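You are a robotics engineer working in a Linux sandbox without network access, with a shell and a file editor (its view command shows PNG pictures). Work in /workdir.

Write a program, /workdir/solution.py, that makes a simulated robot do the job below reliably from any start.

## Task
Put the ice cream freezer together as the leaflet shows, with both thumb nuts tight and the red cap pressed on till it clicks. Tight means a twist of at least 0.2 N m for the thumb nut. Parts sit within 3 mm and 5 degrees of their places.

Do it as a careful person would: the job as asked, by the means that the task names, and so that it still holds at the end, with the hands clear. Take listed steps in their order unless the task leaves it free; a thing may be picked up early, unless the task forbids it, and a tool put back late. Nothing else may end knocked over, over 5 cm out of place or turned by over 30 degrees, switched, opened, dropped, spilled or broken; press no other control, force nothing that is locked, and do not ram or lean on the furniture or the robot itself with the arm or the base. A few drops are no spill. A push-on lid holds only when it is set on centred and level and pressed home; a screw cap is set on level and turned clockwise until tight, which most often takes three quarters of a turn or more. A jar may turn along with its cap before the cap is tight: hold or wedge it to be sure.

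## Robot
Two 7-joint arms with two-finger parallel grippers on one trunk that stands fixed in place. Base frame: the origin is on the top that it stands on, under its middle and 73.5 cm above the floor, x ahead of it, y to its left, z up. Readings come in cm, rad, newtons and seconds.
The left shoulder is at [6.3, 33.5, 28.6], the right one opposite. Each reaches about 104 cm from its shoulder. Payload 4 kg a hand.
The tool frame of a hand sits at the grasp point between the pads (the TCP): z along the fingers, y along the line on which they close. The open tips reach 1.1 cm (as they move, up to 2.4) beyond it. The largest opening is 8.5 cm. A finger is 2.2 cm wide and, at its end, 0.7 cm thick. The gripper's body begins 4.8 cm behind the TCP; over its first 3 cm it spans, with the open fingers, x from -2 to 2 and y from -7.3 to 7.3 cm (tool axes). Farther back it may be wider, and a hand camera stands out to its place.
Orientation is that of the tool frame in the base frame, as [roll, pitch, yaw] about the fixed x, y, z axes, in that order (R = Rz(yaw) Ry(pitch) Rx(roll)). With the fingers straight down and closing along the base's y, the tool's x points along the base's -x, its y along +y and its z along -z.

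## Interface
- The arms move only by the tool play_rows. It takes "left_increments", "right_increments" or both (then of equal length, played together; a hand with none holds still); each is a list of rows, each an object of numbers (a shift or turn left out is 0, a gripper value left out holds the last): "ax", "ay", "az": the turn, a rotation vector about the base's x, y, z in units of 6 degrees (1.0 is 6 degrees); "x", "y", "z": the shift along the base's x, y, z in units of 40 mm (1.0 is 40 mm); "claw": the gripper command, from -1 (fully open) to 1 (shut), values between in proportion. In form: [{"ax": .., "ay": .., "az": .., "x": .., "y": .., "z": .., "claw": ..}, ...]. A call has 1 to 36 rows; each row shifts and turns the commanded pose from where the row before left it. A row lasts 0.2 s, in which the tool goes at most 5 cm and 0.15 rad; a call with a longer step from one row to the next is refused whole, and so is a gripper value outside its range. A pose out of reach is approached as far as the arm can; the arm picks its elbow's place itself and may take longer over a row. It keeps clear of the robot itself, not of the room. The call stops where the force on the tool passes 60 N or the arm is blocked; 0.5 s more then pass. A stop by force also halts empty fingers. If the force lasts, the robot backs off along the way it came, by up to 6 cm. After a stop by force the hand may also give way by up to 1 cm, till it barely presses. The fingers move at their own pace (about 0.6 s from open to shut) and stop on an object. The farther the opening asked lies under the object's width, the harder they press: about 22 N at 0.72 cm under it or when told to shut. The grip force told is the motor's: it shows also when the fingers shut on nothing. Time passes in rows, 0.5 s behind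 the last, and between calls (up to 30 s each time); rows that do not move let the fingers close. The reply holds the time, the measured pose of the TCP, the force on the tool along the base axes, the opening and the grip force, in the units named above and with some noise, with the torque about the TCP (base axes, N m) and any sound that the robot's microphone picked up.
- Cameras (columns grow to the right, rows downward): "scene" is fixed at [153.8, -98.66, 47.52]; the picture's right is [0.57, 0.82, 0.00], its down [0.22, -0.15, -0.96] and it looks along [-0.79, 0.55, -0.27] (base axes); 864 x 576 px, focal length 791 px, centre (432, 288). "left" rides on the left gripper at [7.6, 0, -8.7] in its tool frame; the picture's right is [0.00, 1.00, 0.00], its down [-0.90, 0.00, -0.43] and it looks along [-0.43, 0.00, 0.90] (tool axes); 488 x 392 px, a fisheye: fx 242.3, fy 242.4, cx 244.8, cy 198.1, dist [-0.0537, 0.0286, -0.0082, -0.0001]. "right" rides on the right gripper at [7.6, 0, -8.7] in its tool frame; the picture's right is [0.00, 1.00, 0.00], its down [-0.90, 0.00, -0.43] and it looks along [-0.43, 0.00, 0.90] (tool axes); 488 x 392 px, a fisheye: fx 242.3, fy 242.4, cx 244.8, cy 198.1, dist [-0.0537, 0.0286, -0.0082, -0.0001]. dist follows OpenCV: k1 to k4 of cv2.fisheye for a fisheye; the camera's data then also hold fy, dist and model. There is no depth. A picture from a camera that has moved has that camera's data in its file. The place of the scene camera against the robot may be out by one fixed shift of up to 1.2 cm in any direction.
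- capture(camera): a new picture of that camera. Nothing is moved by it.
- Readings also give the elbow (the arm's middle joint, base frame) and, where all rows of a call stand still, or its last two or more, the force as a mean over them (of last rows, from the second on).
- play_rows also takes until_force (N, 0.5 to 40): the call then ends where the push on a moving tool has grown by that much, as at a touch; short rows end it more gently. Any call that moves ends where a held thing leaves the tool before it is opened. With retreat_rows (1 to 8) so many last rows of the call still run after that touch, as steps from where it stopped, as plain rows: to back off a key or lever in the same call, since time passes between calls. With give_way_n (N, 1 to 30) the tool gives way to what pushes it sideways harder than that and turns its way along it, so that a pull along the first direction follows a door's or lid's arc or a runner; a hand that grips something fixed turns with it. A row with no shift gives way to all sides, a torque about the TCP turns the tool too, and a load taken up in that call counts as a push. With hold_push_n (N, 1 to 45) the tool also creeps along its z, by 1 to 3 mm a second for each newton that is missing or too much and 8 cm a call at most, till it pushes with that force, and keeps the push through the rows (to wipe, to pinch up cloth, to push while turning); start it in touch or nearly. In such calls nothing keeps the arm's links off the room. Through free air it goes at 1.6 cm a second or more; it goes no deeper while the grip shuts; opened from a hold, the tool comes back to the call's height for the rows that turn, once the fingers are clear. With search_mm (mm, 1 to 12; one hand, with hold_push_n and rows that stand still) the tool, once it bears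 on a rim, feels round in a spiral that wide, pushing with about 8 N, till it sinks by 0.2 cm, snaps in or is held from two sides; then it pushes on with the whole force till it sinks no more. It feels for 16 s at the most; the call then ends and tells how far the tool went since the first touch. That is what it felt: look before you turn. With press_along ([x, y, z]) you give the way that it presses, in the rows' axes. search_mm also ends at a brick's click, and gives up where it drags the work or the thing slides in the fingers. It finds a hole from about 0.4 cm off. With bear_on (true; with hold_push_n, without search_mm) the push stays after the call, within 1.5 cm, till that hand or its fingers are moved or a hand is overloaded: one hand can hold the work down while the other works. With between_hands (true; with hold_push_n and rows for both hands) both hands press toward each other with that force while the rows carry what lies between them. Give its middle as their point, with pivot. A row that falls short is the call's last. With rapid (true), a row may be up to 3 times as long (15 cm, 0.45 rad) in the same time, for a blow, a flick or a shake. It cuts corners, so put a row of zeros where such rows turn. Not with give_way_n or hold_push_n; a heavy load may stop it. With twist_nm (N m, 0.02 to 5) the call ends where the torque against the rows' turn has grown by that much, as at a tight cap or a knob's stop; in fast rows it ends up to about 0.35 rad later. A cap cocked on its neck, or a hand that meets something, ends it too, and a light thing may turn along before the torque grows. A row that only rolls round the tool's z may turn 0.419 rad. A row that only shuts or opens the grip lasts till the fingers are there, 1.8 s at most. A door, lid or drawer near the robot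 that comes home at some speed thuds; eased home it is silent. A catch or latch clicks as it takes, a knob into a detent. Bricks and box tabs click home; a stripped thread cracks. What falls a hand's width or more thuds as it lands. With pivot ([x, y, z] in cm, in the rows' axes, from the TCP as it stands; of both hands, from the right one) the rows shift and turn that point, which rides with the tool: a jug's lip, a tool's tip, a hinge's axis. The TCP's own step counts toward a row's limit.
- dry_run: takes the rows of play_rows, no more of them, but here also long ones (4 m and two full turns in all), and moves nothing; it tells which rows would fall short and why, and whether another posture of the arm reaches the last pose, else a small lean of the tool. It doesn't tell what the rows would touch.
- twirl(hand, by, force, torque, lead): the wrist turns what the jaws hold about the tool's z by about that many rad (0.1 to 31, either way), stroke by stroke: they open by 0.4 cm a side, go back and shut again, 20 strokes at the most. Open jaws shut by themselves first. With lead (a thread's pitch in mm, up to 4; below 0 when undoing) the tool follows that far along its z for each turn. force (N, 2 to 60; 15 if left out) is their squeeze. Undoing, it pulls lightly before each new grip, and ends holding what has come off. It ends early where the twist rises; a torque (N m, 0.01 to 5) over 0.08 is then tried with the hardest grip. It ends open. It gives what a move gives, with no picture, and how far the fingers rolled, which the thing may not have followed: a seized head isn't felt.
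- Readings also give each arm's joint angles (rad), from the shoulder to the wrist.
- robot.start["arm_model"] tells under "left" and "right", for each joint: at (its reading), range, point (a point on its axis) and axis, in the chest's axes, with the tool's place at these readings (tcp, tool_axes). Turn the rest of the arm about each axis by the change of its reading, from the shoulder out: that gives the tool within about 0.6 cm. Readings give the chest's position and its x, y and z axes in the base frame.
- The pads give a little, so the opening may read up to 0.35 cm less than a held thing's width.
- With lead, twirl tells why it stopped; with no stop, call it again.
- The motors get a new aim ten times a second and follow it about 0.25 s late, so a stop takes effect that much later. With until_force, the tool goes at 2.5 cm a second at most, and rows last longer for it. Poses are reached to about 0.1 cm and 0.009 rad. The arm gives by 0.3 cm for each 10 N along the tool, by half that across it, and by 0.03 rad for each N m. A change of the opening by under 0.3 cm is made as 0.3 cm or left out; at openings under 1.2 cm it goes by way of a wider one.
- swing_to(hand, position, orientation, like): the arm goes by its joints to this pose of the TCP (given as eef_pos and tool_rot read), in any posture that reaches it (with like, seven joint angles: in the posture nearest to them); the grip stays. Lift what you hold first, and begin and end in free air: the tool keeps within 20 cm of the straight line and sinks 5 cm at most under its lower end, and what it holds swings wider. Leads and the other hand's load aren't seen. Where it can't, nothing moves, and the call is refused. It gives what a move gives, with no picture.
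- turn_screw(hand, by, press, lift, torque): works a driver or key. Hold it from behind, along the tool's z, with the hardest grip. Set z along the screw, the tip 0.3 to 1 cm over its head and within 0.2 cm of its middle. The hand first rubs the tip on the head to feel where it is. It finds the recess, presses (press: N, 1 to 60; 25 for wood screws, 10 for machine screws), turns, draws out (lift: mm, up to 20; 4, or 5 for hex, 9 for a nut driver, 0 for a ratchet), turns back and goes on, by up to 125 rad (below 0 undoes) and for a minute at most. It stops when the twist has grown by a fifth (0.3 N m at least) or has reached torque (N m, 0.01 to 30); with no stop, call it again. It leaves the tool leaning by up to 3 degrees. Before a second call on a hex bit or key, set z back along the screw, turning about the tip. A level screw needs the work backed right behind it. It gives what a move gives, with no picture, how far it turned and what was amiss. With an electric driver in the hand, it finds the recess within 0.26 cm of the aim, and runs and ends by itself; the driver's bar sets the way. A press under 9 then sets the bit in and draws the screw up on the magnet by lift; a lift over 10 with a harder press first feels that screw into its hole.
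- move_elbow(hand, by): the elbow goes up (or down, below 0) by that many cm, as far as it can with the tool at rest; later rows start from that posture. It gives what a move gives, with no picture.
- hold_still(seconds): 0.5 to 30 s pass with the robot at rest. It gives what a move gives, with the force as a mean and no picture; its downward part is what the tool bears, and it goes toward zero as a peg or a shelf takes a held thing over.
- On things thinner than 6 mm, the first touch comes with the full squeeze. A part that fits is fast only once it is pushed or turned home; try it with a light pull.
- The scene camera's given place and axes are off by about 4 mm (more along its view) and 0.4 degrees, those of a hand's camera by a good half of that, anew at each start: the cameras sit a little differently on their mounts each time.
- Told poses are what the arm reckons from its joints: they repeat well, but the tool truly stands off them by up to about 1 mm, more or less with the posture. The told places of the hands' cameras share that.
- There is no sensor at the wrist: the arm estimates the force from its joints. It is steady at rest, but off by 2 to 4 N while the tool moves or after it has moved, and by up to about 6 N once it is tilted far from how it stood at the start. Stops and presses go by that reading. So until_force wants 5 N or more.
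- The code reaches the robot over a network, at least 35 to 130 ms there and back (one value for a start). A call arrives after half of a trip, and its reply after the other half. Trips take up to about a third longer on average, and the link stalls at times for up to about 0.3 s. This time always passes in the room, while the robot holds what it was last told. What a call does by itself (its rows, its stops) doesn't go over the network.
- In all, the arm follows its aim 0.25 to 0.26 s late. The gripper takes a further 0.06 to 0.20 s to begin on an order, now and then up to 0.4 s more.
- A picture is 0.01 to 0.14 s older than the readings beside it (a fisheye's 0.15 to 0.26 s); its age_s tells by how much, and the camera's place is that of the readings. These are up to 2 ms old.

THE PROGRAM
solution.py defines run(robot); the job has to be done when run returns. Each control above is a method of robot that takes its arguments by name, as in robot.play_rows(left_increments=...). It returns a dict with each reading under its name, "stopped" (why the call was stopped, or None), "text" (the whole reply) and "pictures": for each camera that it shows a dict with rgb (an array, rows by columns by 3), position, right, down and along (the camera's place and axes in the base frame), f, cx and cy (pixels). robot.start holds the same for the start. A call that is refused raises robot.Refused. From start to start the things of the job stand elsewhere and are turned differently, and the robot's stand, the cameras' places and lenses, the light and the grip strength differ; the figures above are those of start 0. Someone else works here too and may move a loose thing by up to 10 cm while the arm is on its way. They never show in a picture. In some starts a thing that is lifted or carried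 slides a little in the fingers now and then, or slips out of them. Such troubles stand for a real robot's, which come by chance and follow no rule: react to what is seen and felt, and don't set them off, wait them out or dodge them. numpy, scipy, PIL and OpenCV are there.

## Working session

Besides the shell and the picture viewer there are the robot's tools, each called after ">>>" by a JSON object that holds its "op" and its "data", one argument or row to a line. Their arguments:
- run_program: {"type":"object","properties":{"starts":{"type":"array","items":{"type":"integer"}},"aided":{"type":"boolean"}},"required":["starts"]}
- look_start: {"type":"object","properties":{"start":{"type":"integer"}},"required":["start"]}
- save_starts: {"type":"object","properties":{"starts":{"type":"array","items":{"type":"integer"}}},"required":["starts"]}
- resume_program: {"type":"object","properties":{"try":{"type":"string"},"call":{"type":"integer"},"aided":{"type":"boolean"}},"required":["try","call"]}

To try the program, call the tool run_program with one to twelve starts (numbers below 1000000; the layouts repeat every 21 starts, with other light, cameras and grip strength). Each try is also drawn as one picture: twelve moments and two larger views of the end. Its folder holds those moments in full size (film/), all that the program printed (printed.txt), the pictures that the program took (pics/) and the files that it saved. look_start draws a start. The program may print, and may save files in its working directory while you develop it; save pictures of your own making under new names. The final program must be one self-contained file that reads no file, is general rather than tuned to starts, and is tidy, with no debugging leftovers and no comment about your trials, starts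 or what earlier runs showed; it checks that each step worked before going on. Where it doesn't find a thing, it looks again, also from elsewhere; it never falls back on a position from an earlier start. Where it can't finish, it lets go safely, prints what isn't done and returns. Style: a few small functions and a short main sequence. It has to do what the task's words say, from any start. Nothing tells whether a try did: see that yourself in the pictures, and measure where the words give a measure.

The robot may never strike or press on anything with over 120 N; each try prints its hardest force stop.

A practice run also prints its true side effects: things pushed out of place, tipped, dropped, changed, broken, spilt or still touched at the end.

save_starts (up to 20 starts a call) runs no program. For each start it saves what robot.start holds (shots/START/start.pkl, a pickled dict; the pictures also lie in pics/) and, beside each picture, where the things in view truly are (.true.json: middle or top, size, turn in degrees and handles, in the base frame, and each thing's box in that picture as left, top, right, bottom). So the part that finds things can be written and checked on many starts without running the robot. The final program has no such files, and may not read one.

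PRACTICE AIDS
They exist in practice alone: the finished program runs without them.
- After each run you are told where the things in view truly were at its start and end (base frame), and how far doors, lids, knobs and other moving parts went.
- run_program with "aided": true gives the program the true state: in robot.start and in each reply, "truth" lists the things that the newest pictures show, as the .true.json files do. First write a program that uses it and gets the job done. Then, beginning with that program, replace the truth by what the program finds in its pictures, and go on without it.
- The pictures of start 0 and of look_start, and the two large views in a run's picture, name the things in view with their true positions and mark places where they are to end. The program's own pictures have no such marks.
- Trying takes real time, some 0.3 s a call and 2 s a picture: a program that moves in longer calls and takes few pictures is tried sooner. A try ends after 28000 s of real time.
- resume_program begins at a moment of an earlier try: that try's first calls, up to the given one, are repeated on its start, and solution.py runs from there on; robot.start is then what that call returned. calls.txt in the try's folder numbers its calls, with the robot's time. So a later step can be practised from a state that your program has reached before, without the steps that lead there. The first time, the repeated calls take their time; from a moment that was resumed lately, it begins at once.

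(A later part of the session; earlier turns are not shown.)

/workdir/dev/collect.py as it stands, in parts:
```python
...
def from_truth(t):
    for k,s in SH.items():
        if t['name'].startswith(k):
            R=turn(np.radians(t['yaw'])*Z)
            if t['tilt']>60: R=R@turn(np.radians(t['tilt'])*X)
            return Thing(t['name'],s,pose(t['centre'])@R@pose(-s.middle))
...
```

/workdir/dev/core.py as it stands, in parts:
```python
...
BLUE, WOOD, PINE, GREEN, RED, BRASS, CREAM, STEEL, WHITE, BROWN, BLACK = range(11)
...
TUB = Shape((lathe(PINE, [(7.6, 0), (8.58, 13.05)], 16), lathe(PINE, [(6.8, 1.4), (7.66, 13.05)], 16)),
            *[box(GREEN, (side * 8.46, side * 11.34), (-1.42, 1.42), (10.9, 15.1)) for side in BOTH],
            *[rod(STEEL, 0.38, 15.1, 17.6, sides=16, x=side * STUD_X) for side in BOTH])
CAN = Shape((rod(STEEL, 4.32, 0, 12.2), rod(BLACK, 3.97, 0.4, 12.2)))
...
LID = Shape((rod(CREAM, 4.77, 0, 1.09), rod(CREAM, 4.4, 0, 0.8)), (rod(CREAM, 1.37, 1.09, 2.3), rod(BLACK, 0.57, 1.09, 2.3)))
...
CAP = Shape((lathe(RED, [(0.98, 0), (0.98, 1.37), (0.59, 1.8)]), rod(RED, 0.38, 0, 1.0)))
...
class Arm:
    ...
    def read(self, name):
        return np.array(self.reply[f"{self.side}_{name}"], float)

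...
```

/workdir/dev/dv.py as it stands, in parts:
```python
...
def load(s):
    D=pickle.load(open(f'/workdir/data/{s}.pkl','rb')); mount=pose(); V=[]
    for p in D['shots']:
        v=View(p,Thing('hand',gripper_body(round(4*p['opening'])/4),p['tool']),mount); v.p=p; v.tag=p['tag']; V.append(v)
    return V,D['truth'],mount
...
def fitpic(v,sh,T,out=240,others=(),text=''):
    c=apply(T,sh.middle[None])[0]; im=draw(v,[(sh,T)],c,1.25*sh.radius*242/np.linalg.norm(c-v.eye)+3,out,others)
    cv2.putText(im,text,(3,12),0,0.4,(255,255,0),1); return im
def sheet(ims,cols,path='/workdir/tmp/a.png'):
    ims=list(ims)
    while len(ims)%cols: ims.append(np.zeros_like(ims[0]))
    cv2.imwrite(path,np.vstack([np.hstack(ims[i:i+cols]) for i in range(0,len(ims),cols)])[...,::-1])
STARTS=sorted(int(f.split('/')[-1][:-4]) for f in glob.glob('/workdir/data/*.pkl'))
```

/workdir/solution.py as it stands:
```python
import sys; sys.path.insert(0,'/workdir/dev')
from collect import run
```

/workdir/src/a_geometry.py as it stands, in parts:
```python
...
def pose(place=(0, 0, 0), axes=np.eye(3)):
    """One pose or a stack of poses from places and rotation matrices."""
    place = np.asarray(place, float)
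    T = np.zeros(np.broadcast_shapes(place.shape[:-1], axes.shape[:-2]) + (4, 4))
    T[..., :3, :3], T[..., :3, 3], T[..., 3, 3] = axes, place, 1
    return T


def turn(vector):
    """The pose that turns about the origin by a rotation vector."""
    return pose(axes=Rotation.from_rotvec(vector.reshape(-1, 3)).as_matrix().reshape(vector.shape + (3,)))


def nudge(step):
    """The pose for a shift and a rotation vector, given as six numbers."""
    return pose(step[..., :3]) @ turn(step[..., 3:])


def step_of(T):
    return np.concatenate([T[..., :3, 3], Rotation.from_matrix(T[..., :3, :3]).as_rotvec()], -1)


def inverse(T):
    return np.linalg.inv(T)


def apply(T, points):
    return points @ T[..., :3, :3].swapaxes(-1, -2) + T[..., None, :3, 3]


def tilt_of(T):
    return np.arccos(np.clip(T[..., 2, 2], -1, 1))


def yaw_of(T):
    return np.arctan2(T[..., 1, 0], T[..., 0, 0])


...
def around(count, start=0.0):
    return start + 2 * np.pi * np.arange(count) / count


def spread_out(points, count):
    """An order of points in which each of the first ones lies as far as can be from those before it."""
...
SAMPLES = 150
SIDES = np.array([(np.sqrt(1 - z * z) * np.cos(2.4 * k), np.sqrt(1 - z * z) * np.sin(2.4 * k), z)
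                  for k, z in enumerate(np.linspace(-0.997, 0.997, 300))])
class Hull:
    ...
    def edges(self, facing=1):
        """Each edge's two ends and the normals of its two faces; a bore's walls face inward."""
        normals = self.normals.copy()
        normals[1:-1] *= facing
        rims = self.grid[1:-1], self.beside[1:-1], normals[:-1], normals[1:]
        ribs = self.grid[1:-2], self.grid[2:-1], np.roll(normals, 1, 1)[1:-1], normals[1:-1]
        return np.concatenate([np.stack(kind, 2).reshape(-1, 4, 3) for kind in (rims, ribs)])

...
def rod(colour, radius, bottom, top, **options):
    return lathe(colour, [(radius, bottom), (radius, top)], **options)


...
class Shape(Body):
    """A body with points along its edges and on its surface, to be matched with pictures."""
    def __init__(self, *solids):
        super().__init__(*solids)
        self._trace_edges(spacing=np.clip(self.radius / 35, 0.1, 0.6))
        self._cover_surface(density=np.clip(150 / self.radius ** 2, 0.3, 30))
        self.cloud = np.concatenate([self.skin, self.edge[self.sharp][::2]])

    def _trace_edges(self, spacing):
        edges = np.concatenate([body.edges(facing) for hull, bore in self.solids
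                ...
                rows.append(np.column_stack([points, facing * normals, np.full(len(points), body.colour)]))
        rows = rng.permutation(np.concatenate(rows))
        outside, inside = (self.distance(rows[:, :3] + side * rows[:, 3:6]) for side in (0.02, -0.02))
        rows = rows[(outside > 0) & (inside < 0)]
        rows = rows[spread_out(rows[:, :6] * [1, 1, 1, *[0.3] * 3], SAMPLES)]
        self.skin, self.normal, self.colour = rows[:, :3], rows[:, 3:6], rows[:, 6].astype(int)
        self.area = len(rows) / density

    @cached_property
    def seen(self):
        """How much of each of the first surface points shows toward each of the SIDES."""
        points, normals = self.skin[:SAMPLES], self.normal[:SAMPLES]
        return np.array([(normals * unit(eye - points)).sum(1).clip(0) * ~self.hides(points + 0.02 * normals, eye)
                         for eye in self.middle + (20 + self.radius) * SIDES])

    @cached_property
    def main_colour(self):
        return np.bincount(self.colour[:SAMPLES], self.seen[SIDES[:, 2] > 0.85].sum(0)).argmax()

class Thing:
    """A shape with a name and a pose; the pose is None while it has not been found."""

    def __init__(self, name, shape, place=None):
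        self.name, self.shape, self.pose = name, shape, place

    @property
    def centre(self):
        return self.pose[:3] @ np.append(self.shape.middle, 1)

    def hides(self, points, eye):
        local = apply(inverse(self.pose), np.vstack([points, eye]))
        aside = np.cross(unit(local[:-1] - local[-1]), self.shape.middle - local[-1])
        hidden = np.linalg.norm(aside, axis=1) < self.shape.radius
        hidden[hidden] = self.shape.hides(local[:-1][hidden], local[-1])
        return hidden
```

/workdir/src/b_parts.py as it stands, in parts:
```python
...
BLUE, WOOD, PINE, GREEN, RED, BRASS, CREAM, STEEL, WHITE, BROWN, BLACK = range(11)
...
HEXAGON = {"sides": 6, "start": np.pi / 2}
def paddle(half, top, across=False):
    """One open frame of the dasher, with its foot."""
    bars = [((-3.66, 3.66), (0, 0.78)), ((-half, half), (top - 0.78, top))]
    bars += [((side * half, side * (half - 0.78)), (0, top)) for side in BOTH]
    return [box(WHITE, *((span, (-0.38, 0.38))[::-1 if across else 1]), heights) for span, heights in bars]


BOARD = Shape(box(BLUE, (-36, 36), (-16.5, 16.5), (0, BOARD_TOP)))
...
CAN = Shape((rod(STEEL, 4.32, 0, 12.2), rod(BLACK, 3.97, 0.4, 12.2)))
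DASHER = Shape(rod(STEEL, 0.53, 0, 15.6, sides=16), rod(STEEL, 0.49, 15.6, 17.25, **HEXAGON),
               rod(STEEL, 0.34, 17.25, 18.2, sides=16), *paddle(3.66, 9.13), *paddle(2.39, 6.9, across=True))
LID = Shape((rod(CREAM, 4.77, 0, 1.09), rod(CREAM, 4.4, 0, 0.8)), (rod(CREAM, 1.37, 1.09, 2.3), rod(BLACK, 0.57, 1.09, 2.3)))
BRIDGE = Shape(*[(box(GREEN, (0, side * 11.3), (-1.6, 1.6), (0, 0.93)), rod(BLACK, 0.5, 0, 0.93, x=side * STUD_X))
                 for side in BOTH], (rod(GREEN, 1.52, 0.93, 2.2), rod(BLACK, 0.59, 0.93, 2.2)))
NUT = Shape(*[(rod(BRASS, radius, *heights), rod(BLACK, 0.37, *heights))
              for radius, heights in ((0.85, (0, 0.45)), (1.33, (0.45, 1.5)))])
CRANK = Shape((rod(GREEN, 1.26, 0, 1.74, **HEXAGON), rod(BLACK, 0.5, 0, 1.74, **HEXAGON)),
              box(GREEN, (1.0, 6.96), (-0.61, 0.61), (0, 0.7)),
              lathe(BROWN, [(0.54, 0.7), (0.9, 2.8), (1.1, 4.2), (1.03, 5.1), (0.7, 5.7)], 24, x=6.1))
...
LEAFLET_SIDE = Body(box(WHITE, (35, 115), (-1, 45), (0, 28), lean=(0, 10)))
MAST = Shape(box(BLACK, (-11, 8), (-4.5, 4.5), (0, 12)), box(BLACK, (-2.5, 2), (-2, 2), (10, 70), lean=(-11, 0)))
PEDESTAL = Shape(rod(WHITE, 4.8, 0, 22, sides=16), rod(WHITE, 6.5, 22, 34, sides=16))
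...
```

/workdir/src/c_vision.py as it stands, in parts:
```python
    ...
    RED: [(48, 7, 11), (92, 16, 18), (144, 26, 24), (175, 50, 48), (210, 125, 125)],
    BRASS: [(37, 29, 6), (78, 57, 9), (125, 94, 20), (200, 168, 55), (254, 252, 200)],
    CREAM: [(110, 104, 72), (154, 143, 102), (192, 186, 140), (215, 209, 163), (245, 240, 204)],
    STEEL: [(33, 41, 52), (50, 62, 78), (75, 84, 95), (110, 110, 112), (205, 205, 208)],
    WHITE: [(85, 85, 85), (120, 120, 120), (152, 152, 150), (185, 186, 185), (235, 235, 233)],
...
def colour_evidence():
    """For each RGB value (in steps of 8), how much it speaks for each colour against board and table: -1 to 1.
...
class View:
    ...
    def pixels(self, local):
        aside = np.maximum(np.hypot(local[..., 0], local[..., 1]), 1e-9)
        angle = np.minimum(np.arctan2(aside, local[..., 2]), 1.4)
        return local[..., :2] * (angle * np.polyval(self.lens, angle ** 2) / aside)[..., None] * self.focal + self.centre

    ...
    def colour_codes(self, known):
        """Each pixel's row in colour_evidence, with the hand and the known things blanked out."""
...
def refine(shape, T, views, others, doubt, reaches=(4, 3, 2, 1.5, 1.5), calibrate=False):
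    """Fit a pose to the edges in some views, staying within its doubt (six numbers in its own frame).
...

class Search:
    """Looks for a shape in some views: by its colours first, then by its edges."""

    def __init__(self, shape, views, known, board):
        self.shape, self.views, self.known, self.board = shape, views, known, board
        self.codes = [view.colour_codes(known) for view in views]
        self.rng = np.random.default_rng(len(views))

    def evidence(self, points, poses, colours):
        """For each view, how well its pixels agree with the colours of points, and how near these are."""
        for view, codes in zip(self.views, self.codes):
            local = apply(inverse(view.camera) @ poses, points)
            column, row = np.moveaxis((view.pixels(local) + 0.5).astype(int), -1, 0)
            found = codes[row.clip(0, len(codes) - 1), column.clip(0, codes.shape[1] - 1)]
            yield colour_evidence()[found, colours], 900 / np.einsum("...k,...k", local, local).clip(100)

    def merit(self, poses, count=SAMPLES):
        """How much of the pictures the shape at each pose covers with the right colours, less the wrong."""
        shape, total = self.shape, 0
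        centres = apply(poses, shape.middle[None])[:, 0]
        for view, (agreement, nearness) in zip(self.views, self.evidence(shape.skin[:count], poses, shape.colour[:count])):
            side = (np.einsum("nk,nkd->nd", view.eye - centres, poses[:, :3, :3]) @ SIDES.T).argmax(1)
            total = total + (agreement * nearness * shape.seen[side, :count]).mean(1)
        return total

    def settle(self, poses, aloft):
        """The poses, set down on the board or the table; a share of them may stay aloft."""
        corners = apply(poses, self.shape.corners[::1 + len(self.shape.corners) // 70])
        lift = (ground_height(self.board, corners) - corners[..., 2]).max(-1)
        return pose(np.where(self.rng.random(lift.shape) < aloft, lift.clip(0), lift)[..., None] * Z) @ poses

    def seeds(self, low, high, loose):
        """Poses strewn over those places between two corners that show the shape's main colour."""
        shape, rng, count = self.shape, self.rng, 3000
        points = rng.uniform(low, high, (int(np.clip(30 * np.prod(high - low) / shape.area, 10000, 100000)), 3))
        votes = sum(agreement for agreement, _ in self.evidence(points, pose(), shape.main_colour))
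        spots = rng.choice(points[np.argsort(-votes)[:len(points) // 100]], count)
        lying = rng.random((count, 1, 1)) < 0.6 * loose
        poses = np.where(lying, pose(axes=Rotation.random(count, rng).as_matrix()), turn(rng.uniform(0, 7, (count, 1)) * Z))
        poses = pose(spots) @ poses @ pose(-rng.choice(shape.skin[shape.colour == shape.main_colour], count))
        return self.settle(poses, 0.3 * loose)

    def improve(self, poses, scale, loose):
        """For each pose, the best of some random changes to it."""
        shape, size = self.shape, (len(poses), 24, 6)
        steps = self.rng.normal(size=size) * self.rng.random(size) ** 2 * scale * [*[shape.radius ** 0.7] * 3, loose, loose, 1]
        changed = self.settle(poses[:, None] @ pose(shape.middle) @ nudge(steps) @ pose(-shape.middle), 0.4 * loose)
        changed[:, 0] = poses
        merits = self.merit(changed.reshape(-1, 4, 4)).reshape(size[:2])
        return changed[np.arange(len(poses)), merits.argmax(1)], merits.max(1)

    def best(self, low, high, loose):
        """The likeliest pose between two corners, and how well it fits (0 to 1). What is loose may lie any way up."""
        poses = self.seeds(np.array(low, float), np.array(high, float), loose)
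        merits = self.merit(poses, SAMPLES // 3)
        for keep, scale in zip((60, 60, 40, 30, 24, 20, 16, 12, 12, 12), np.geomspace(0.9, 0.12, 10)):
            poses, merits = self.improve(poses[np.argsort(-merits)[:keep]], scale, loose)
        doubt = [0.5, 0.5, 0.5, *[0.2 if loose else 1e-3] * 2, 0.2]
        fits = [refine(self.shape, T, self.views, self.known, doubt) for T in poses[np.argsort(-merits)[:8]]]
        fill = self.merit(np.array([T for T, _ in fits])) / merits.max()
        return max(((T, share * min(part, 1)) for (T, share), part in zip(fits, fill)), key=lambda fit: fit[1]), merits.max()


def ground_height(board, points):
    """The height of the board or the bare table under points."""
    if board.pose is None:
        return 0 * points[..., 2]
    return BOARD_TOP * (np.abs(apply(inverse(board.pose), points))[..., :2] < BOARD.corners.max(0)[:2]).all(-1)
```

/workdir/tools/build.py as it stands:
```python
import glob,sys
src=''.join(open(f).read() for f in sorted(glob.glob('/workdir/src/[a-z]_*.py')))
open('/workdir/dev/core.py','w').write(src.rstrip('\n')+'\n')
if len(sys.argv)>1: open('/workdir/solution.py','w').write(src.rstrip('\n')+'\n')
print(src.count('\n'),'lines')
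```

```bash
cd /workdir; python - <<'E'
p='src/a_geometry.py'; s=open(p).read()
i=s.index('''    @cached_property
    def main_colour'''); j=s.index('class Thing:')
s=s[:i].rstrip('\n')+'\n\n\n'+s[j:]
s=s.replace('''        self.cloud = np.concatenate([self.skin, self.edge[self.sharp][::2]])
''','''        self.cloud = np.concatenate([self.skin, self.edge[self.sharp][::2]])
        self.main_colour = self.solids[0][0].colour
''')
open(p,'w').write(s)
p='src/b_parts.py'; s=open(p).read()
s=s.replace('''DASHER = Shape(rod(STEEL, 0.53, 0, 15.6, sides=16), rod(STEEL, 0.49, 15.6, 17.25, **HEXAGON),
               rod(STEEL, 0.34, 17.25, 18.2, sides=16), *paddle(3.66, 9.13), *paddle(2.39, 6.9, across=True))''',
'''DASHER = Shape(*paddle(3.66, 9.13), *paddle(2.39, 6.9, across=True), rod(STEEL, 0.53, 0, 15.6, sides=16),
               rod(STEEL, 0.49, 15.6, 17.25, **HEXAGON), rod(STEEL, 0.34, 17.25, 18.2, sides=16))''')
open(p,'w').write(s)
p='src/c_vision.py'; s=open(p).read()
i=s.index('class Search:'); j=s.index('def ground_height')
s=s[:i]+'''class Search:
    """Looks for a shape between two corners in some views: by its colours first, then by its edges."""

    def __init__(self, shape, low, high, views, known, board):
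        self.shape, self.low, self.high = shape, np.array(low, float), np.array(high, float)
        self.views, self.known, self.board = views, known, board
        self.codes = [view.colour_codes([*known, Thing("leaflet", LEAFLET_SIDE, pose())]) for view in views]
        self.rng = np.random.default_rng(len(views))

    def evidence(self, points, poses, colours):
        """For each view, how well its pixels agree with the colours of points, and how near these are."""
        for view, codes in zip(self.views, self.codes):
            local = apply(inverse(view.camera) @ poses, points)
            column, row = np.moveaxis((view.pixels(local) + 0.5).astype(int), -1, 0)
            found = codes[row.clip(0, len(codes) - 1), column.clip(0, codes.shape[1] - 1)]
            yield colour_evidence()[found, colours], 900 / np.einsum("...k,...k", local, local).clip(100)

    def merit(self, poses, count=SAMPLES):
        """How much of the pictures the shape at each pose covers with the right colours, less the wrong."""
        shape, total = self.shape, 0
        centres = apply(poses, shape.middle[None])[:, 0]
        for view, (agreement, nearness) in zip(self.views, self.evidence(shape.skin[:count], poses, shape.colour[:count])):
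            side = (np.einsum("nk,nkd->nd", view.eye - centres, poses[:, :3, :3]) @ SIDES.T).argmax(1)
            total = total + (agreement * nearness * shape.seen[side, :count]).mean(1)
        return total - np.linalg.norm(centres - centres.clip(self.low, self.high), axis=1)

    def settle(self, poses, aloft):
        """The poses, set down on the board or the table; a share of them may stay aloft."""
        corners = apply(poses, self.shape.corners[::1 + len(self.shape.corners) // 70])
        lift = (ground_height(self.board, corners) - corners[..., 2]).max(-1)
        return pose(np.where(self.rng.random(lift.shape) < aloft, lift.clip(0), lift)[..., None] * Z) @ poses

    def seeds(self, tumbled):
        """Poses strewn over the places that show the shape's main colour."""
        shape, rng, count = self.shape, self.rng, 3000 if tumbled else 1500
        points = rng.uniform(self.low, self.high, (int(np.clip(30 * np.prod(self.high - self.low) / shape.area, 1e4, 1e5)), 3))
        votes = sum(agreement for agreement, _ in self.evidence(points, pose(), shape.main_colour))
        spots = rng.choice(points[np.argsort(-votes)[:len(points) // 100]], count)
        turns = pose(axes=Rotation.random(count, rng).as_matrix()) if tumbled else turn(rng.uniform(0, 7, (count, 1)) * Z)
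        poses = pose(spots) @ turns @ pose(-rng.choice(shape.skin[shape.colour == shape.main_colour], count))
        return self.settle(poses, 0.3 * tumbled)

    def improve(self, poses, scale, tumbled):
        """For each pose, the best of some random changes to it."""
        shape, size = self.shape, (len(poses), 24, 6)
        steps = self.rng.normal(size=size) * self.rng.random(size) ** 2 * scale * [*[shape.radius ** 0.7] * 3, tumbled, tumbled, 1]
        changed = self.settle(poses[:, None] @ pose(shape.middle) @ nudge(steps) @ pose(-shape.middle), 0.4 * tumbled)
        changed[:, 0] = poses
        merits = self.merit(changed.reshape(-1, 4, 4)).reshape(size[:2])
        return changed[np.arange(len(poses)), merits.argmax(1)], merits.max(1)

    def candidates(self, tumbled):
        """The poses that agree best with the colours, either upright or any way up."""
        poses = self.seeds(tumbled)
        merits = self.merit(poses, SAMPLES // 3)
        for keep, scale in zip((60, 60, 40, 30, 24, 20, 16, 12, 12, 12), np.geomspace(0.9, 0.12, 10)):
            poses, merits = self.improve(poses[np.argsort(-merits)[:keep]], scale, tumbled)
        return poses[np.argsort(-merits)[:4]]

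    def best(self, loose):
        """The likeliest pose and how well it fits (0 to 1). What is loose may lie any way up."""
        shape, poses = self.shape, self.candidates(False)
        if loose:
            tumbled = self.candidates(True)
            flips = pose(shape.middle) @ turn(np.pi * X) @ pose(-shape.middle)
            poses = np.concatenate([poses, tumbled, tumbled @ flips])
        doubt = [*[0.3 * shape.radius ** 0.5] * 2, 0.3 if loose else 1e-3, *[0.2 if loose else 1e-3] * 2, 0.2]
        reaches = np.geomspace(3 + 0.6 * min(shape.radius, 20), 1.5, 6)
        fits, shares = map(np.array, zip(*(refine(shape, T, self.views, self.known, doubt, reaches) for T in poses)))
        merits = self.merit(fits).clip(0)
        quality = shares * np.sqrt(merits / (merits.max() + 1e-3))
        self.debug = poses, fits, shares, merits
        chosen = (quality * (1 - 0.05 * tilt_of(fits))).argmax()
        return fits[chosen], quality[chosen]


'''+s[j:]
open(p,'w').write(s)
E
python tools/build.py; cat > tools/t4.py <<'E'
# close-up search test
import sys; sys.path.insert(0,'/workdir/dev')
from dv import *
GT=pickle.load(open('/workdir/tmp/colours.pkl','rb'))[1]
ims=[]; rng=np.random.default_rng(1)
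only=[a for a in sys.argv[1:] if not a.isdigit()]; st=[int(a) for a in sys.argv[1:] if a.isdigit()] or STARTS
for s in st:
    V,tr,mount=load(s); mount[:]=GT[s]; th=[(t,from_truth(t)) for t in tr]; th=[(t,x) for t,x in th if x]
    fixed=[Thing('',MAST,pose()),Thing('',PEDESTAL,pose([6,-33,0]))]; board=[x for t,x in th if x.shape is BOARD][0]; out=[]
    CV=V[12:]
    for k in range(0,len(CV),3):
        vs=CV[k:k+3]; n=vs[0].tag
        if only and not any(o in n for o in only): continue
        t,x=min([(t,x) for t,x in th if t['name']==n],key=lambda a:sum(np.linalg.norm(v.eye-a[1].centre) for v in vs))
        known=fixed+[y for u,y in th if y is not board and y is not x and u['tilt']==0 and not (u['name']==n and x.shape is not NUT)]
        c=x.centre+rng.normal(size=3)*[1,1,0]; r=4+x.shape.radius*0.5; t0=time.time()
        S=Search(x.shape,(c[0]-r,c[1]-r,0),(c[0]+r,c[1]+r,3+x.shape.radius),vs,known,board); T,q=S.best(True)
        y=Thing(n,x.shape,T); e=np.linalg.norm(y.centre-t['centre']); dt=np.degrees(tilt_of(T))-t['tilt']
        dy=(np.degrees(yaw_of(T))-t['yaw']+90)%180-90 if x.shape in (BRIDGE,CRANK,DASHER) else 0
        bad=e>0.3 or abs(dt)>6 or abs(dy)>3
        out.append(f"{n[-5:]} {q:.2f}"+(f" !!{e:.1f},{dt:.0f}({t['tilt']}),{dy:.0f}" if bad else ''))
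        if bad:
            for v in vs: ims.append(fitpic(v,x.shape,T,200,text=f'{s} {n}'))
    print(s,' | '.join(out),f'{time.time()-t0:.1f}s',flush=True)
if ims: sheet(ims[:54],9,'/workdir/tmp/a.png' if len(st)==len(STARTS) else f'/workdir/tmp/a{st[0]}.png')
E
export OMP_NUM_THREADS=1; (python tools/t4.py 0 1 2 3 4 > tmp/o1 & python tools/t4.py 6 7 8 18 19 20 > tmp/o2; wait); cat tmp/o1 tmp/o2
```

```text
775 lines
0 m can 0.70 | asher 0.61 | n lid 0.83 | ridge 0.80 | crank 0.67 | b nut 0.58 | b nut 0.62 | k cap 0.30 !!5.1,60(0),0 0.9s
1 m can 0.74 | asher 0.52 | n lid 0.80 | ridge 0.80 | crank 0.66 | b nut 0.63 | b nut 0.57 | k cap 0.82 0.8s
2 m can 0.67 | asher 0.47 | n lid 0.73 | ridge 0.69 | crank 0.67 | b nut 0.31 !!0.3,-13(25),0 | b nut 0.62 | k cap 0.67 0.8s
3 m can 0.61 | asher 0.34 !!1.2,-6(100),-4 | n lid 0.78 | ridge 0.64 | crank 0.60 | b nut 0.32 !!0.6,42(27),0 | b nut 0.55 | k cap 0.76 0.8s
4 m can 0.78 | asher 0.64 | n lid 0.86 | ridge 0.72 | crank 0.66 | b nut 0.30 !!0.3,8(90),0 | b nut 0.58 | k cap 0.85 0.8s
6 m can 0.63 | asher 0.60 | n lid 0.84 | ridge 0.70 | crank 0.53 | b nut 0.61 | b nut 0.60 | k cap 0.79 0.8s
7 m can 0.66 | asher 0.56 | n lid 0.76 | ridge 0.69 | crank 0.64 | b nut 0.62 | b nut 0.62 | k cap 0.69 0.8s
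8 m can 0.68 | asher 0.64 | n lid 0.84 | ridge 0.76 | crank 0.65 | b nut 0.62 | b nut 0.61 | k cap 0.80 0.8s
18 m can 0.78 | asher 0.67 | n lid 0.86 | ridge 0.76 | crank 0.69 | b nut 0.57 | b nut 0.54 | k cap 0.87 0.8s
19 m can 0.71 | asher 0.58 | n lid 0.84 | ridge 0.77 | crank 0.69 !!0.3,0(0),0 | b nut 0.64 | b nut 0.58 | k cap 0.81 0.8s
20 m can 0.67 | asher 0.58 | n lid 0.81 | ridge 0.75 | crank 0.64 | b nut 0.59 | b nut 0.55 | k cap 0.86 0.8s
```

```bash
cd /workdir; python - <<'E'
import cv2,numpy as np
cv2.imwrite('tmp/a.png',np.vstack([cv2.imread('tmp/a0.png'),cv2.imread('tmp/a6.png')]))
E
```

```text
(no output)
```

View /workdir/tmp/a.png

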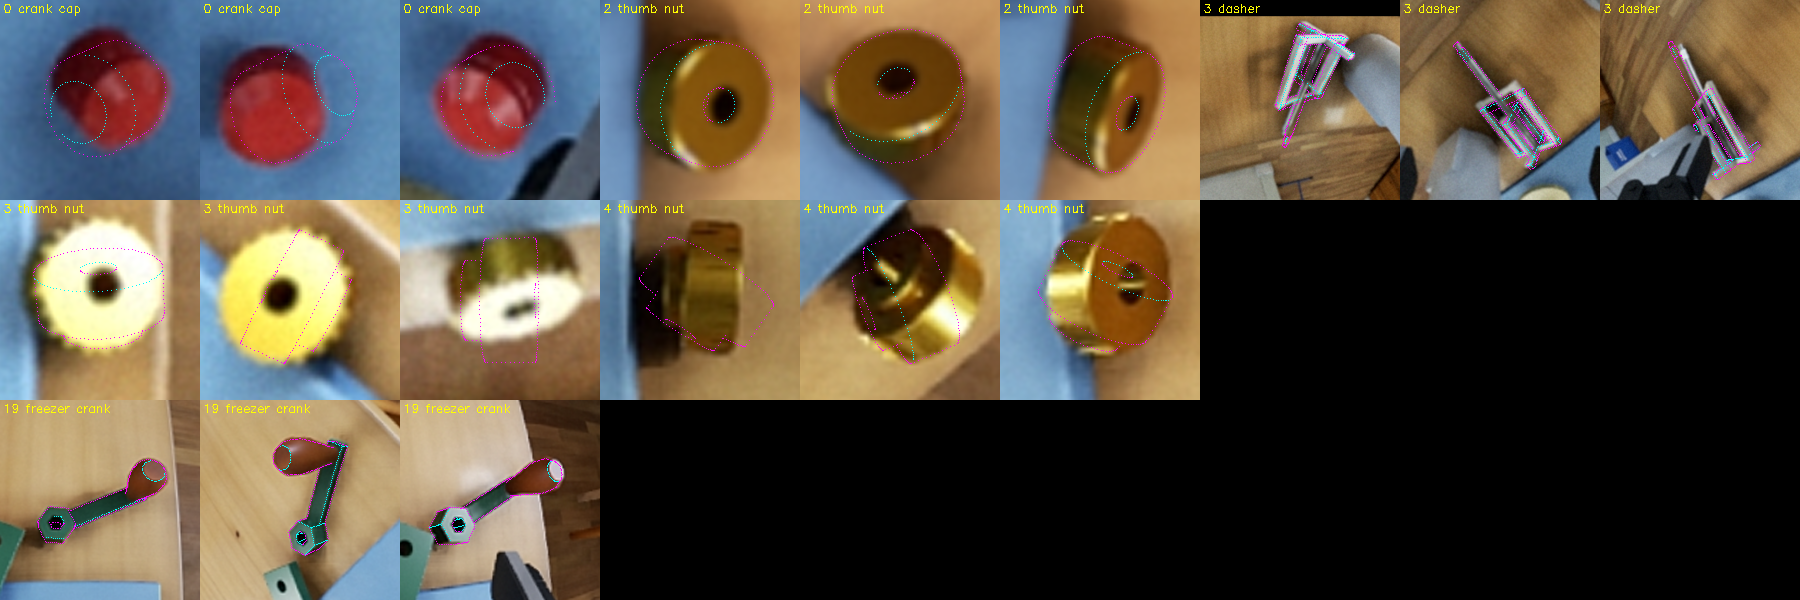

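```bash
cd /workdir; python - <<'E'
p='src/c_vision.py'; s=open(p).read()
i=s.index('    def merit(self, poses'); j=s.index('    def settle(')
s=s[:i]+'''    def coverage(self, poses, count=SAMPLES):
        """How much of the pictures the shape at each pose covers: with the right colours less the wrong, and in all."""
        shape, right, whole = self.shape, 0, 1e-6
        centres = apply(poses, shape.middle[None])[:, 0]
        for view, (agreement, nearness) in zip(self.views, self.evidence(shape.skin[:count], poses, shape.colour[:count])):
            side = (np.einsum("nk,nkd->nd", view.eye - centres, poses[:, :3, :3]) @ SIDES.T).argmax(1)
            sizes = nearness * shape.seen[side, :count]
            right, whole = right + (sizes * agreement).mean(1), whole + (sizes * (agreement != 0)).mean(1)
        return right - np.linalg.norm(centres - centres.clip(self.low, self.high), axis=1), whole

'''+s[j:]
s=s.replace("merits = self.merit(changed.reshape(-1, 4, 4)).reshape(size[:2])","merits = self.coverage(changed.reshape(-1, 4, 4))[0].reshape(size[:2])")
s=s.replace("merits = self.merit(poses, SAMPLES // 3)","merits = self.coverage(poses, SAMPLES // 3)[0]")
i=s.index('    def improve(self'); j=s.index('    def candidates(')
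s=s[:i]+'''    def shaken(self, poses, scale, tumbled):
        """Each pose changed at random about the shape's middle."""
        shape, size = self.shape, poses.shape[:-2] + (6,)
        steps = self.rng.normal(size=size) * self.rng.random(size) ** 2 * scale * [*[shape.radius ** 0.7] * 3, tumbled, tumbled, 1]
        return self.settle(poses @ pose(shape.middle) @ nudge(steps) @ pose(-shape.middle), 0.4 * tumbled)

    def improve(self, poses, scale, tumbled):
        """For each pose, the best of some random changes to it, and its merit."""
        changed = self.shaken(np.repeat(poses[:, None], 24, 1), scale, tumbled)
        changed[:, 0] = poses
        merits = self.coverage(changed.reshape(-1, 4, 4))[0].reshape(-1, 24)
        return changed[np.arange(len(poses)), merits.argmax(1)], merits.max(1)

'''+s[j:]
i=s.index('    def best(self'); j=s.index('def ground_height')
s=s[:i]+'''    def fit(self, T, loose):
        """A pose fitted to the edges, after its quality (0 to 1), which also weighs its colours."""
        radius = self.shape.radius
        doubt = [*[0.3 * radius ** 0.5] * 2, 0.3 if loose else 1e-3, *[0.3 if loose else 1e-3] * 2, 0.3]
        T, share = refine(self.shape, T, self.views, self.known, doubt, np.geomspace(3.5 + 0.6 * min(radius, 20), 1.5, 6))
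        right, whole = self.coverage(T[None])
        return share * np.clip(0.8 + 0.5 * right[0] / whole[0], 0, 1) * (1 - 0.02 * tilt_of(T)), T

    def best(self, loose, patience):
        """The likeliest pose after its quality; a poor one is shaken and fitted again. What is loose may lie any way up."""
        shape, poses = self.shape, self.candidates(False)
        if loose:
            tumbled = self.candidates(True)
            poses = np.concatenate([poses, tumbled, tumbled @ pose(shape.middle) @ turn(np.pi * X) @ pose(-shape.middle)])
        fits = [self.fit(T, loose) for T in poses]
        for _ in range(patience):
            fits.sort(key=lambda fit: -fit[0])
            if fits[0][0] < 0.6:
                fits.append(self.fit(self.shaken(fits[int(4 * self.rng.random() ** 2)][1], 1.5 / shape.radius ** 0.6, loose), loose))
        return max(fits, key=lambda fit: fit[0])


'''+s[j:]
open(p,'w').write(s)
p='tools/t4.py'; s=open(p).read()
s=s.replace("T,q=S.best(True)","q,T=S.best(True,80); a,b=S.coverage(T[None])").replace('{q:.2f}"','{q:.2f}/{a[0]/b[0]:.1f} {time.time()-t0:.0f}s"')
open(p,'w').write(s)
E
python tools/build.py; export OMP_NUM_THREADS=1; (python tools/t4.py 0 1 2 3 4 > tmp/o1 & python tools/t4.py 6 7 8 18 19 20 > tmp/o2; wait); cat tmp/o1 tmp/o2
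```

```text
785 lines
0 m can 0.72/0.3 1s | asher 0.63/0.6 2s | n lid 0.83/0.6 1s | ridge 0.81/0.6 1s | crank 0.65/0.6 1s | b nut 0.62/0.4 1s | b nut 0.62/0.7 1s | k cap 0.67/0.0 1s !!5.7,1(0),0 0.9s
1 m can 0.74/0.6 1s | asher 0.51/0.6 8s | n lid 0.78/0.3 1s | ridge 0.80/0.6 1s | crank 0.66/0.7 1s | b nut 0.63/0.4 1s | b nut 0.58/0.5 4s | k cap 0.81/0.7 1s 0.8s
2 m can 0.67/0.5 1s | asher 0.48/0.5 8s | n lid 0.67/0.2 1s | ridge 0.70/0.6 1s | crank 0.67/0.6 1s | b nut 0.51/0.3 3s | b nut 0.62/0.5 1s | k cap 0.69/0.7 1s 0.8s
3 m can 0.62/0.5 1s | asher 0.51/0.6 8s | n lid 0.78/0.6 1s | ridge 0.65/0.7 1s | crank 0.61/0.6 1s | b nut 0.42/-0.1 3s | b nut 0.59/0.5 3s | k cap 0.77/0.5 1s 0.8s
4 m can 0.79/0.7 1s | asher 0.64/0.6 1s | n lid 0.86/0.6 1s | ridge 0.72/0.7 1s | crank 0.64/0.6 1s | b nut 0.36/0.1 4s !!0.4,-88(90),0 | b nut 0.59/0.6 3s | k cap 0.85/0.6 1s 0.8s
6 m can 0.63/0.4 1s | asher 0.60/0.7 2s | n lid 0.83/0.4 1s | ridge 0.72/0.5 1s | crank 0.52/0.5 5s | b nut 0.62/0.5 1s | b nut 0.62/0.6 1s | k cap 0.79/0.7 1s 0.9s
7 m can 0.66/0.7 1s | asher 0.57/0.7 8s | n lid 0.71/0.3 1s | ridge 0.69/0.5 1s | crank 0.64/0.5 1s | b nut 0.65/0.5 1s | b nut 0.63/0.4 1s | k cap 0.69/0.8 1s 0.9s
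8 m can 0.68/0.5 1s | asher 0.64/0.6 2s | n lid 0.69/0.0 1s | ridge 0.76/0.6 1s | crank 0.65/0.7 1s | b nut 0.62/0.4 1s | b nut 0.62/0.6 1s | k cap 0.80/0.7 1s 0.8s
18 m can 0.79/0.5 1s | asher 0.67/0.6 1s | n lid 0.86/0.6 1s | ridge 0.76/0.7 1s | crank 0.69/0.7 1s | b nut 0.51/0.2 4s | b nut 0.54/0.6 4s | k cap 0.87/0.7 1s 0.8s
19 m can 0.71/0.4 1s | asher 0.58/0.6 8s | n lid 0.84/0.5 1s | ridge 0.77/0.7 1s | crank 0.69/0.5 1s !!0.3,0(0),0 | b nut 0.64/0.4 1s | b nut 0.58/0.5 4s | k cap 0.83/0.6 1s 0.8s
20 m can 0.74/0.5 1s | asher 0.56/0.7 8s | n lid 0.81/0.5 1s | ridge 0.75/0.7 1s | crank 0.64/0.6 1s | b nut 0.60/0.5 4s | b nut 0.56/0.6 4s | k cap 0.86/0.6 1s 0.8s
```

```bash
cd /workdir; cat > tools/t5.py <<'E'
import sys; sys.path.insert(0,'/workdir/dev')
from dv import *
GT=pickle.load(open('/workdir/tmp/colours.pkl','rb'))[1]
ims=[]
for s,k in ((4,5),(3,5),(2,5),(8,2),(18,5)):
    V,tr,mount=load(s); mount[:]=GT[s]; th=[(t,from_truth(t)) for t in tr]; th=[(t,x) for t,x in th if x]
    board=[x for t,x in th if x.shape is BOARD][0]; vs=V[12+3*k:15+3*k]; n=vs[0].tag
    t,x=min([(t,x) for t,x in th if t['name']==n],key=lambda a:sum(np.linalg.norm(v.eye-a[1].centre) for v in vs))
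    c=x.centre; S=Search(x.shape,c-5,c+5,vs,[],board)
    F=[S.fit(pose(c)@turn(a*Z)@turn(np.radians(t['tilt'])*X)@pose(-x.shape.middle),True) for a in around(24)]
    q,T=max(F,key=lambda f:f[0]); a,b=S.coverage(T[None]); print(s,t,np.array([f[0] for f in F]),a/b,np.degrees(tilt_of(T)))
    for v in vs: ims.append(fitpic(v,x.shape,T,200))
    for v,codes in zip(vs,S.codes):
        ev=colour_evidence()[codes,x.shape.main_colour]; keep=v.p['rgb']; v.p['rgb']=np.repeat(np.uint8(127.5+127.5*ev)[...,None],3,2); ims.append(fitpic(v,x.shape,T,200)); v.p['rgb']=keep
sheet(ims,6)
E
python tools/t5.py
```

```text
4 {'name': 'thumb nut', 'centre': [74.0, -36.4, 1.3], 'size': [2.6, 2.6, 1.5], 'yaw': 87.0, 'tilt': 90, 'foot_top_z': [0.0, 2.6]} [0.6  0.53 0.28 0.24 0.26 0.22 0.19 0.22 0.27 0.25 0.27 0.27 0.28 0.27 0.28 0.22 0.21 0.21 0.21 0.18 0.22 0.22 0.3  0.59] [0.29] 88.11043258019076
3 {'name': 'thumb nut', 'centre': [81.5, -38.6, 1.1], 'size': [2.6, 2.6, 1.5], 'yaw': -46.0, 'tilt': 27, 'foot_top_z': [-0.4, 2.5]} [0.42 0.41 0.42 0.26 0.27 0.27 0.22 0.18 0.17 0.19 0.17 0.18 0.17 0.18 0.19 0.19 0.21 0.23 0.27 0.27 0.27 0.38 0.41 0.41] [-0.07] 25.244056248528437
2 {'name': 'thumb nut', 'centre': [87.2, -27.7, 1.0], 'size': [2.6, 2.6, 1.5], 'yaw': -2.0, 'tilt': 25, 'foot_top_z': [-0.2, 2.3]} [0.22 0.32 0.38 0.48 0.46 0.48 0.51 0.5  0.5  0.45 0.34 0.27 0.26 0.24 0.24 0.24 0.23 0.26 0.28 0.27 0.27 0.28 0.26 0.21] [0.29] 25.326391111540634
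8 {'name': 'can lid', 'centre': [17.6, -34.5, 2.2], 'size': [9.3, 9.3, 2.3], 'yaw': -102.0, 'tilt': 13, 'foot_top_z': [-0.4, 4.7]} [0.64 0.25 0.24 0.25 0.25 0.22 0.21 0.22 0.21 0.21 0.2  0.19 0.19 0.22 0.23 0.27 0.69 0.69 0.68 0.68 0.68 0.68 0.67 0.68] [0.02] 12.400934112119515
18 {'name': 'thumb nut', 'centre': [84.4, -19.0, 2.0], 'size': [2.6, 2.6, 1.5], 'yaw': 97.0, 'tilt': 0, 'foot_top_z': [1.2, 2.7]} [0.51 0.51 0.49 0.48 0.48 0.49 0.49 0.51 0.5  0.5  0.51 0.51 0.5  0.5  0.52 0.51 0.5  0.5  0.5  0.49 0.5  0.5  0.52 0.5 ] [0.17] 4.381900950542314
```

View /workdir/tmp/a.png

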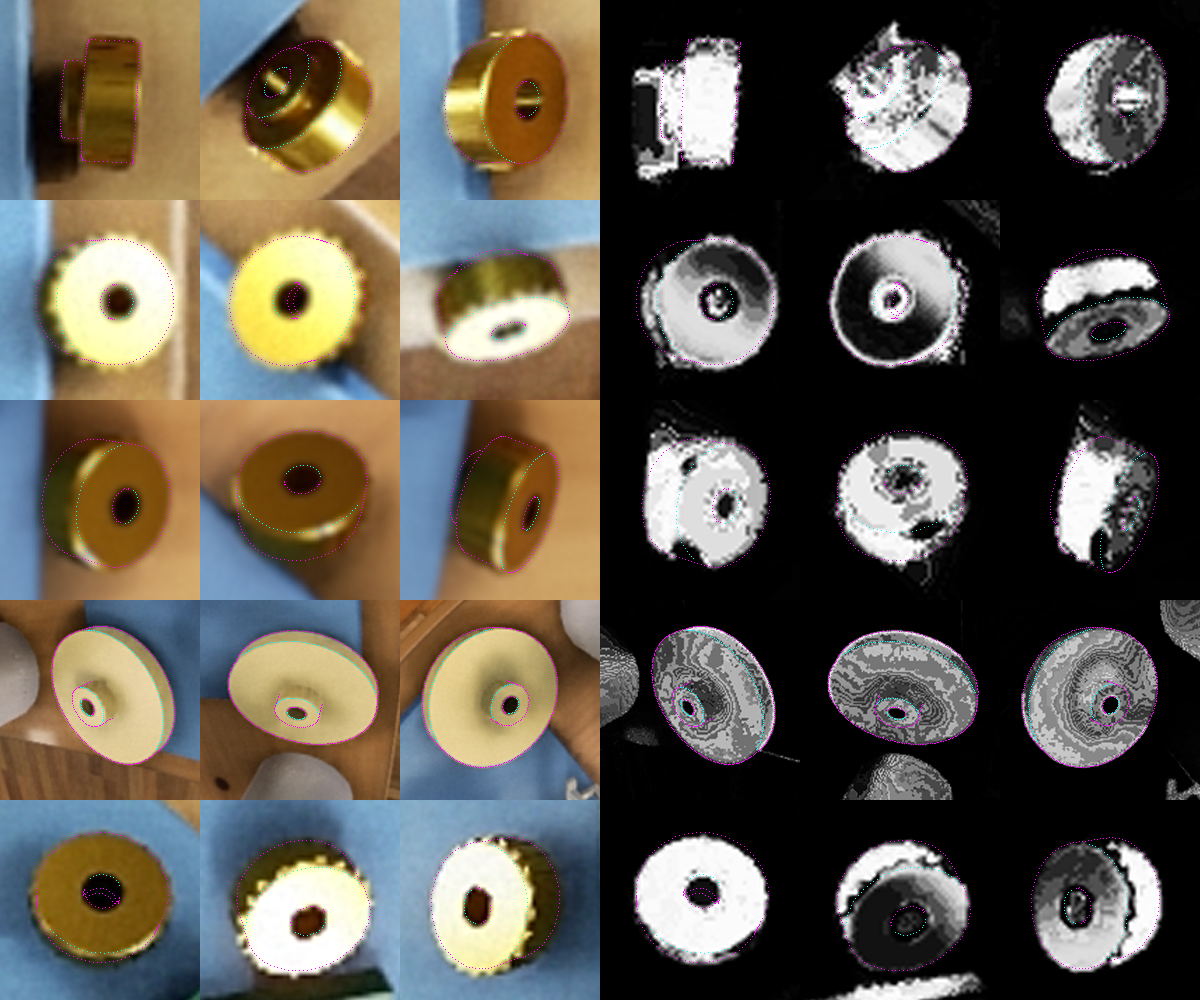

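```bash
cd /workdir; python - <<'E'
p='src/c_vision.py'; s=open(p).read()
s=s.replace("    BRASS: [(37, 29, 6), (78, 57, 9), (125, 94, 20), (200, 168, 55), (254, 252, 200)],\n","    BRASS: [(150, 90, 10), (95, 55, 5), (37, 29, 6), (78, 57, 9), (125, 94, 20), (200, 168, 55), (255, 230, 95),\n            (254, 252, 200), (255, 255, 255)],\n")
s=s.replace("    CREAM: [(110, 104, 72), (154, 143, 102), (192, 186, 140), (215, 209, 163), (245, 240, 204)],\n","    CREAM: [(110, 104, 72), (154, 143, 102), (192, 186, 140), (215, 209, 163), (245, 240, 204), (232, 218, 160),\n            (205, 190, 130), (160, 143, 90)],\n")
s=s.replace('''        for keep, scale in zip((60, 60, 40, 30, 24, 20, 16, 12, 12, 12), np.geomspace(0.9, 0.12, 10)):
            poses, merits = self.improve(poses[np.argsort(-merits)[:keep]], scale, tumbled)
        return poses[np.argsort(-merits)[:4]]
''','''        for keep, scale in zip((60, 60, 40, 30, 24, 24, 24, 20, 20, 20), np.geomspace(0.9, 0.12, 10)):
            poses, merits = self.improve(poses[np.argsort(-merits)[:keep]], scale, tumbled)
        poses = poses[np.argsort(-merits)[:20 if tumbled else 10]]
        return poses[spread_out(apply(poses, self.shape.radius * np.array([0 * Z, Z])).reshape(-1, 6), 6)[:6 if tumbled else 4]]
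''')
s=s.replace('"""The poses that agree best with the colours, either upright or any way up."""','"""Some unlike poses that agree well with the colours, either upright or any way up."""')
s=s.replace("if fits[0][0] < 0.6:","if fits[0][0] < 0.56:").replace("1.5 / shape.radius ** 0.6","3 / shape.radius ** 0.85")
open(p,'w').write(s)
p='tools/t3.py'
open(p,'w').write('''import sys; sys.path.insert(0,'/workdir/dev')
from dv import *
ORDER=[('tub',TUB,0),('cream',CAN,.5),('top b',BRIDGE,.5),('can lid',LID,.5),('dasher',DASHER,.7),('freezer crank',CRANK,.6),('crank cap',CAP,.5),('thumb',NUT,.5),('thumb',NUT,.5)]
ims=[]; st=list(map(int,sys.argv[1:])); GT=pickle.load(open('/workdir/tmp/colours.pkl','rb'))[1]
for s in st:
    V,tr,mount=load(s); SV=[v for v in V if v.tag=='survey']
    fixed=[Thing('',MAST,pose()),Thing('',PEDESTAL,pose([6,-33,0]))]; known=list(fixed); board=Thing('board',BOARD); out=[]; t0=time.time()
    for n,sh,tum in [('blue',BOARD,0)]+ORDER:
        q,T=Search(sh,(-15,-45,0),(102,0,min(2+1.1*sh.radius,14) if sh is not BOARD else 2),SV,known,board).best(tum>0,5)
        if sh is TUB:
            T,q=refine(TUB,T,V[:12],known,[1,1,.001,.001,.001,.1],(10,8,6,4,3,2,2,1.5,1.5),True); out.append(str(step_of(inverse(GT[s])@mount)[:3]))
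            board.pose,qb=refine(BOARD,board.pose,V[:12],known+[Thing(n,sh,T)],[1,1,.001,.001,.001,.1],(10,8,6,4,3,2)); out.append(f'{board.pose[:2,3]} {qb:.2f}')
        x=Thing(n,sh,T); t=min([t for t in tr if n in t['name']],key=lambda t:np.linalg.norm(x.centre-t['centre']))
        if sh is BOARD: board=x
        else: known.append(x)
        e=np.linalg.norm(x.centre-t['centre']); dt=np.degrees(tilt_of(T))-t['tilt']
        out.append(f"{n[-5:]} {q:.2f}"+(f" !!{e:.1f},{dt:.0f}" if e>0.8 or abs(dt)>25 else ''))
        if e>1.5:
            for v in sorted(SV,key=lambda v:np.linalg.norm(v.eye-x.centre))[:2]: ims.append(fitpic(v,sh,T,200,text=f'{s} {n}'))
    print(s,' | '.join(out),f'{time.time()-t0:.0f}s',flush=True)
if ims: sheet(ims[:48],8,f'/workdir/tmp/a{st[0]}.png')
''')
E
cat > tools/par.sh <<'E'
#!/bin/bash
cd /workdir; export OMP_NUM_THREADS=1; rm -f tmp/a0.png tmp/a6.png; t=$1; shift
python $t "$@" 0 1 2 3 4 > tmp/o1 2>&1 & python $t "$@" 6 7 8 18 19 20 > tmp/o2 2>&1; wait; cat tmp/o1 tmp/o2
python - <<'F'
import cv2,numpy as np
a=[cv2.imread(f'/workdir/tmp/a{k}.png') for k in (0,6) if __import__('os').path.exists(f'/workdir/tmp/a{k}.png')]
if a: cv2.imwrite('/workdir/tmp/a.png',np.vstack(a))
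F
E
chmod +x tools/par.sh; python tools/build.py; tools/par.sh tools/t4.py nut lid; tools/par.sh tools/t3.py
```

```text
788 lines
0 n lid 0.83/0.6 2s | b nut 0.62/0.6 1s | b nut 0.62/0.7 1s 1.1s
1 n lid 0.81/0.5 1s | b nut 0.63/0.5 1s | b nut 0.58/0.6 1s 1.1s
2 n lid 0.73/0.5 1s | b nut 0.53/0.6 4s | b nut 0.63/0.5 1s 1.1s
3 n lid 0.78/0.7 1s | b nut 0.53/0.4 4s | b nut 0.58/0.6 1s 1.1s
4 n lid 0.86/0.7 1s | b nut 0.64/0.6 1s | b nut 0.59/0.7 1s 1.1s
6 n lid 0.84/0.5 2s | b nut 0.62/0.6 1s | b nut 0.62/0.6 1s 1.1s
7 n lid 0.75/0.4 1s | b nut 0.65/0.7 1s | b nut 0.64/0.6 1s 1.1s
8 n lid 0.83/0.3 2s | b nut 0.61/0.6 1s | b nut 0.62/0.6 1s 1.2s
18 n lid 0.86/0.7 1s | b nut 0.58/0.5 1s | b nut 0.54/0.7 4s 4.0s
19 n lid 0.84/0.6 2s | b nut 0.65/0.5 1s | b nut 0.57/0.6 1s 1.1s
20 n lid 0.81/0.6 1s | b nut 0.59/0.6 1s | b nut 0.55/0.7 4s 3.6s
0 blue 0.37 | [ 0.05  0.04 -0.06] | [ 51.02 -20.95] 0.59 | tub 0.34 !!1.1,0 | cream 0.60 | top b 0.80 | n lid 0.80 | asher 0.63 | crank 0.73 | k cap 0.74 | thumb 0.75 | thumb 0.75 24s
1 blue 0.56 | [-0.15  0.3  -0.12] | [ 48.05 -20.54] 0.59 | tub 0.27 !!1.0,0 | cream 0.66 | top b 0.62 | n lid 0.77 | asher 0.60 | crank 0.65 | k cap 0.70 | thumb 0.71 | thumb 0.72 23s
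2 blue 0.43 | [ 0.06 -0.08 -0.15] | [ 50.02 -19.65] 0.50 | tub 0.19 !!1.9,0 | cream 0.51 | top b 0.60 | n lid 0.59 | asher 0.40 | crank 0.57 | k cap 0.59 | thumb 0.62 | thumb 0.52 !!0.4,122 24s
3 blue 0.37 !!2.6,0 | [ 0.    0.01 -0.04] | [ 48.05 -21.11] 0.49 | tub 0.73 | cream 0.58 | top b 0.69 | n lid 0.77 | asher 0.55 | crank 0.68 | k cap 0.65 | thumb 0.72 | thumb 0.70 22s
4 blue 0.40 !!0.8,0 | [-0.13 -0.13 -0.29] | [ 53.13 -18.65] 0.50 | tub 0.25 !!1.4,0 | cream 0.62 | top b 0.63 | n lid 0.63 | asher 0.52 | crank 0.46 !!83.9,-10 | k cap 0.61 | thumb 0.70 | thumb 0.63 24s
6 blue 0.59 | [ 0.07 -0.03 -0.02] | [ 50.38 -20.48] 0.67 | tub 0.26 !!1.4,0 | cream 0.54 | top b 0.73 | n lid 0.79 | asher 0.56 | crank 0.34 !!87.3,-80 | k cap 0.75 | thumb 0.67 | thumb 0.50 25s
7 blue 0.39 | [-0.03  0.06 -0.03] | [ 49.05 -21.11] 0.66 | tub 0.53 | cream 0.56 | top b 0.70 | n lid 0.75 | asher 0.57 | crank 0.67 | k cap 0.72 | thumb 0.75 | thumb 0.70 23s
8 blue 0.17 | [ 0.03  0.07 -0.16] | [ 52.92 -21.56] 0.21 | tub 0.29 !!1.1,0 | cream 0.69 | top b 0.81 | n lid 0.77 | asher 0.60 | crank 0.72 | k cap 0.82 | thumb 0.76 | thumb 0.70 23s
18 blue 0.46 | [-0.14  0.12  0.09] | [ 51.76 -20.12] 0.53 | tub 0.28 !!1.0,0 | cream 0.65 | top b 0.78 | n lid 0.83 | asher 0.67 | crank 0.80 | k cap 0.85 | thumb 0.72 | thumb 0.71 22s
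19 blue 0.32 | [-0.21 -0.39  0.9 ] | [ 49.24 -20.39] 0.30 | tub 0.23 !!1.2,0 | cream 0.28 !!29.7,12 | top b 0.52 | n lid 0.46 | asher 0.38 | crank 0.31 !!1.7,134 | k cap 0.16 !!45.4,49 | thumb 0.46 | thumb 0.41 !!55.3,108 25s
20 blue 0.45 | [-0.11  0.07 -0.58] | [ 51.75 -20.  ] 0.47 | tub 0.29 !!1.0,0 | cream 0.44 !!32.4,1 | top b 0.52 | n lid 0.50 | asher 0.47 | crank 0.37 !!77.2,2 | k cap 0.46 !!0.2,113 | thumb 0.50 | thumb 0.49 !!0.5,33 25s
```

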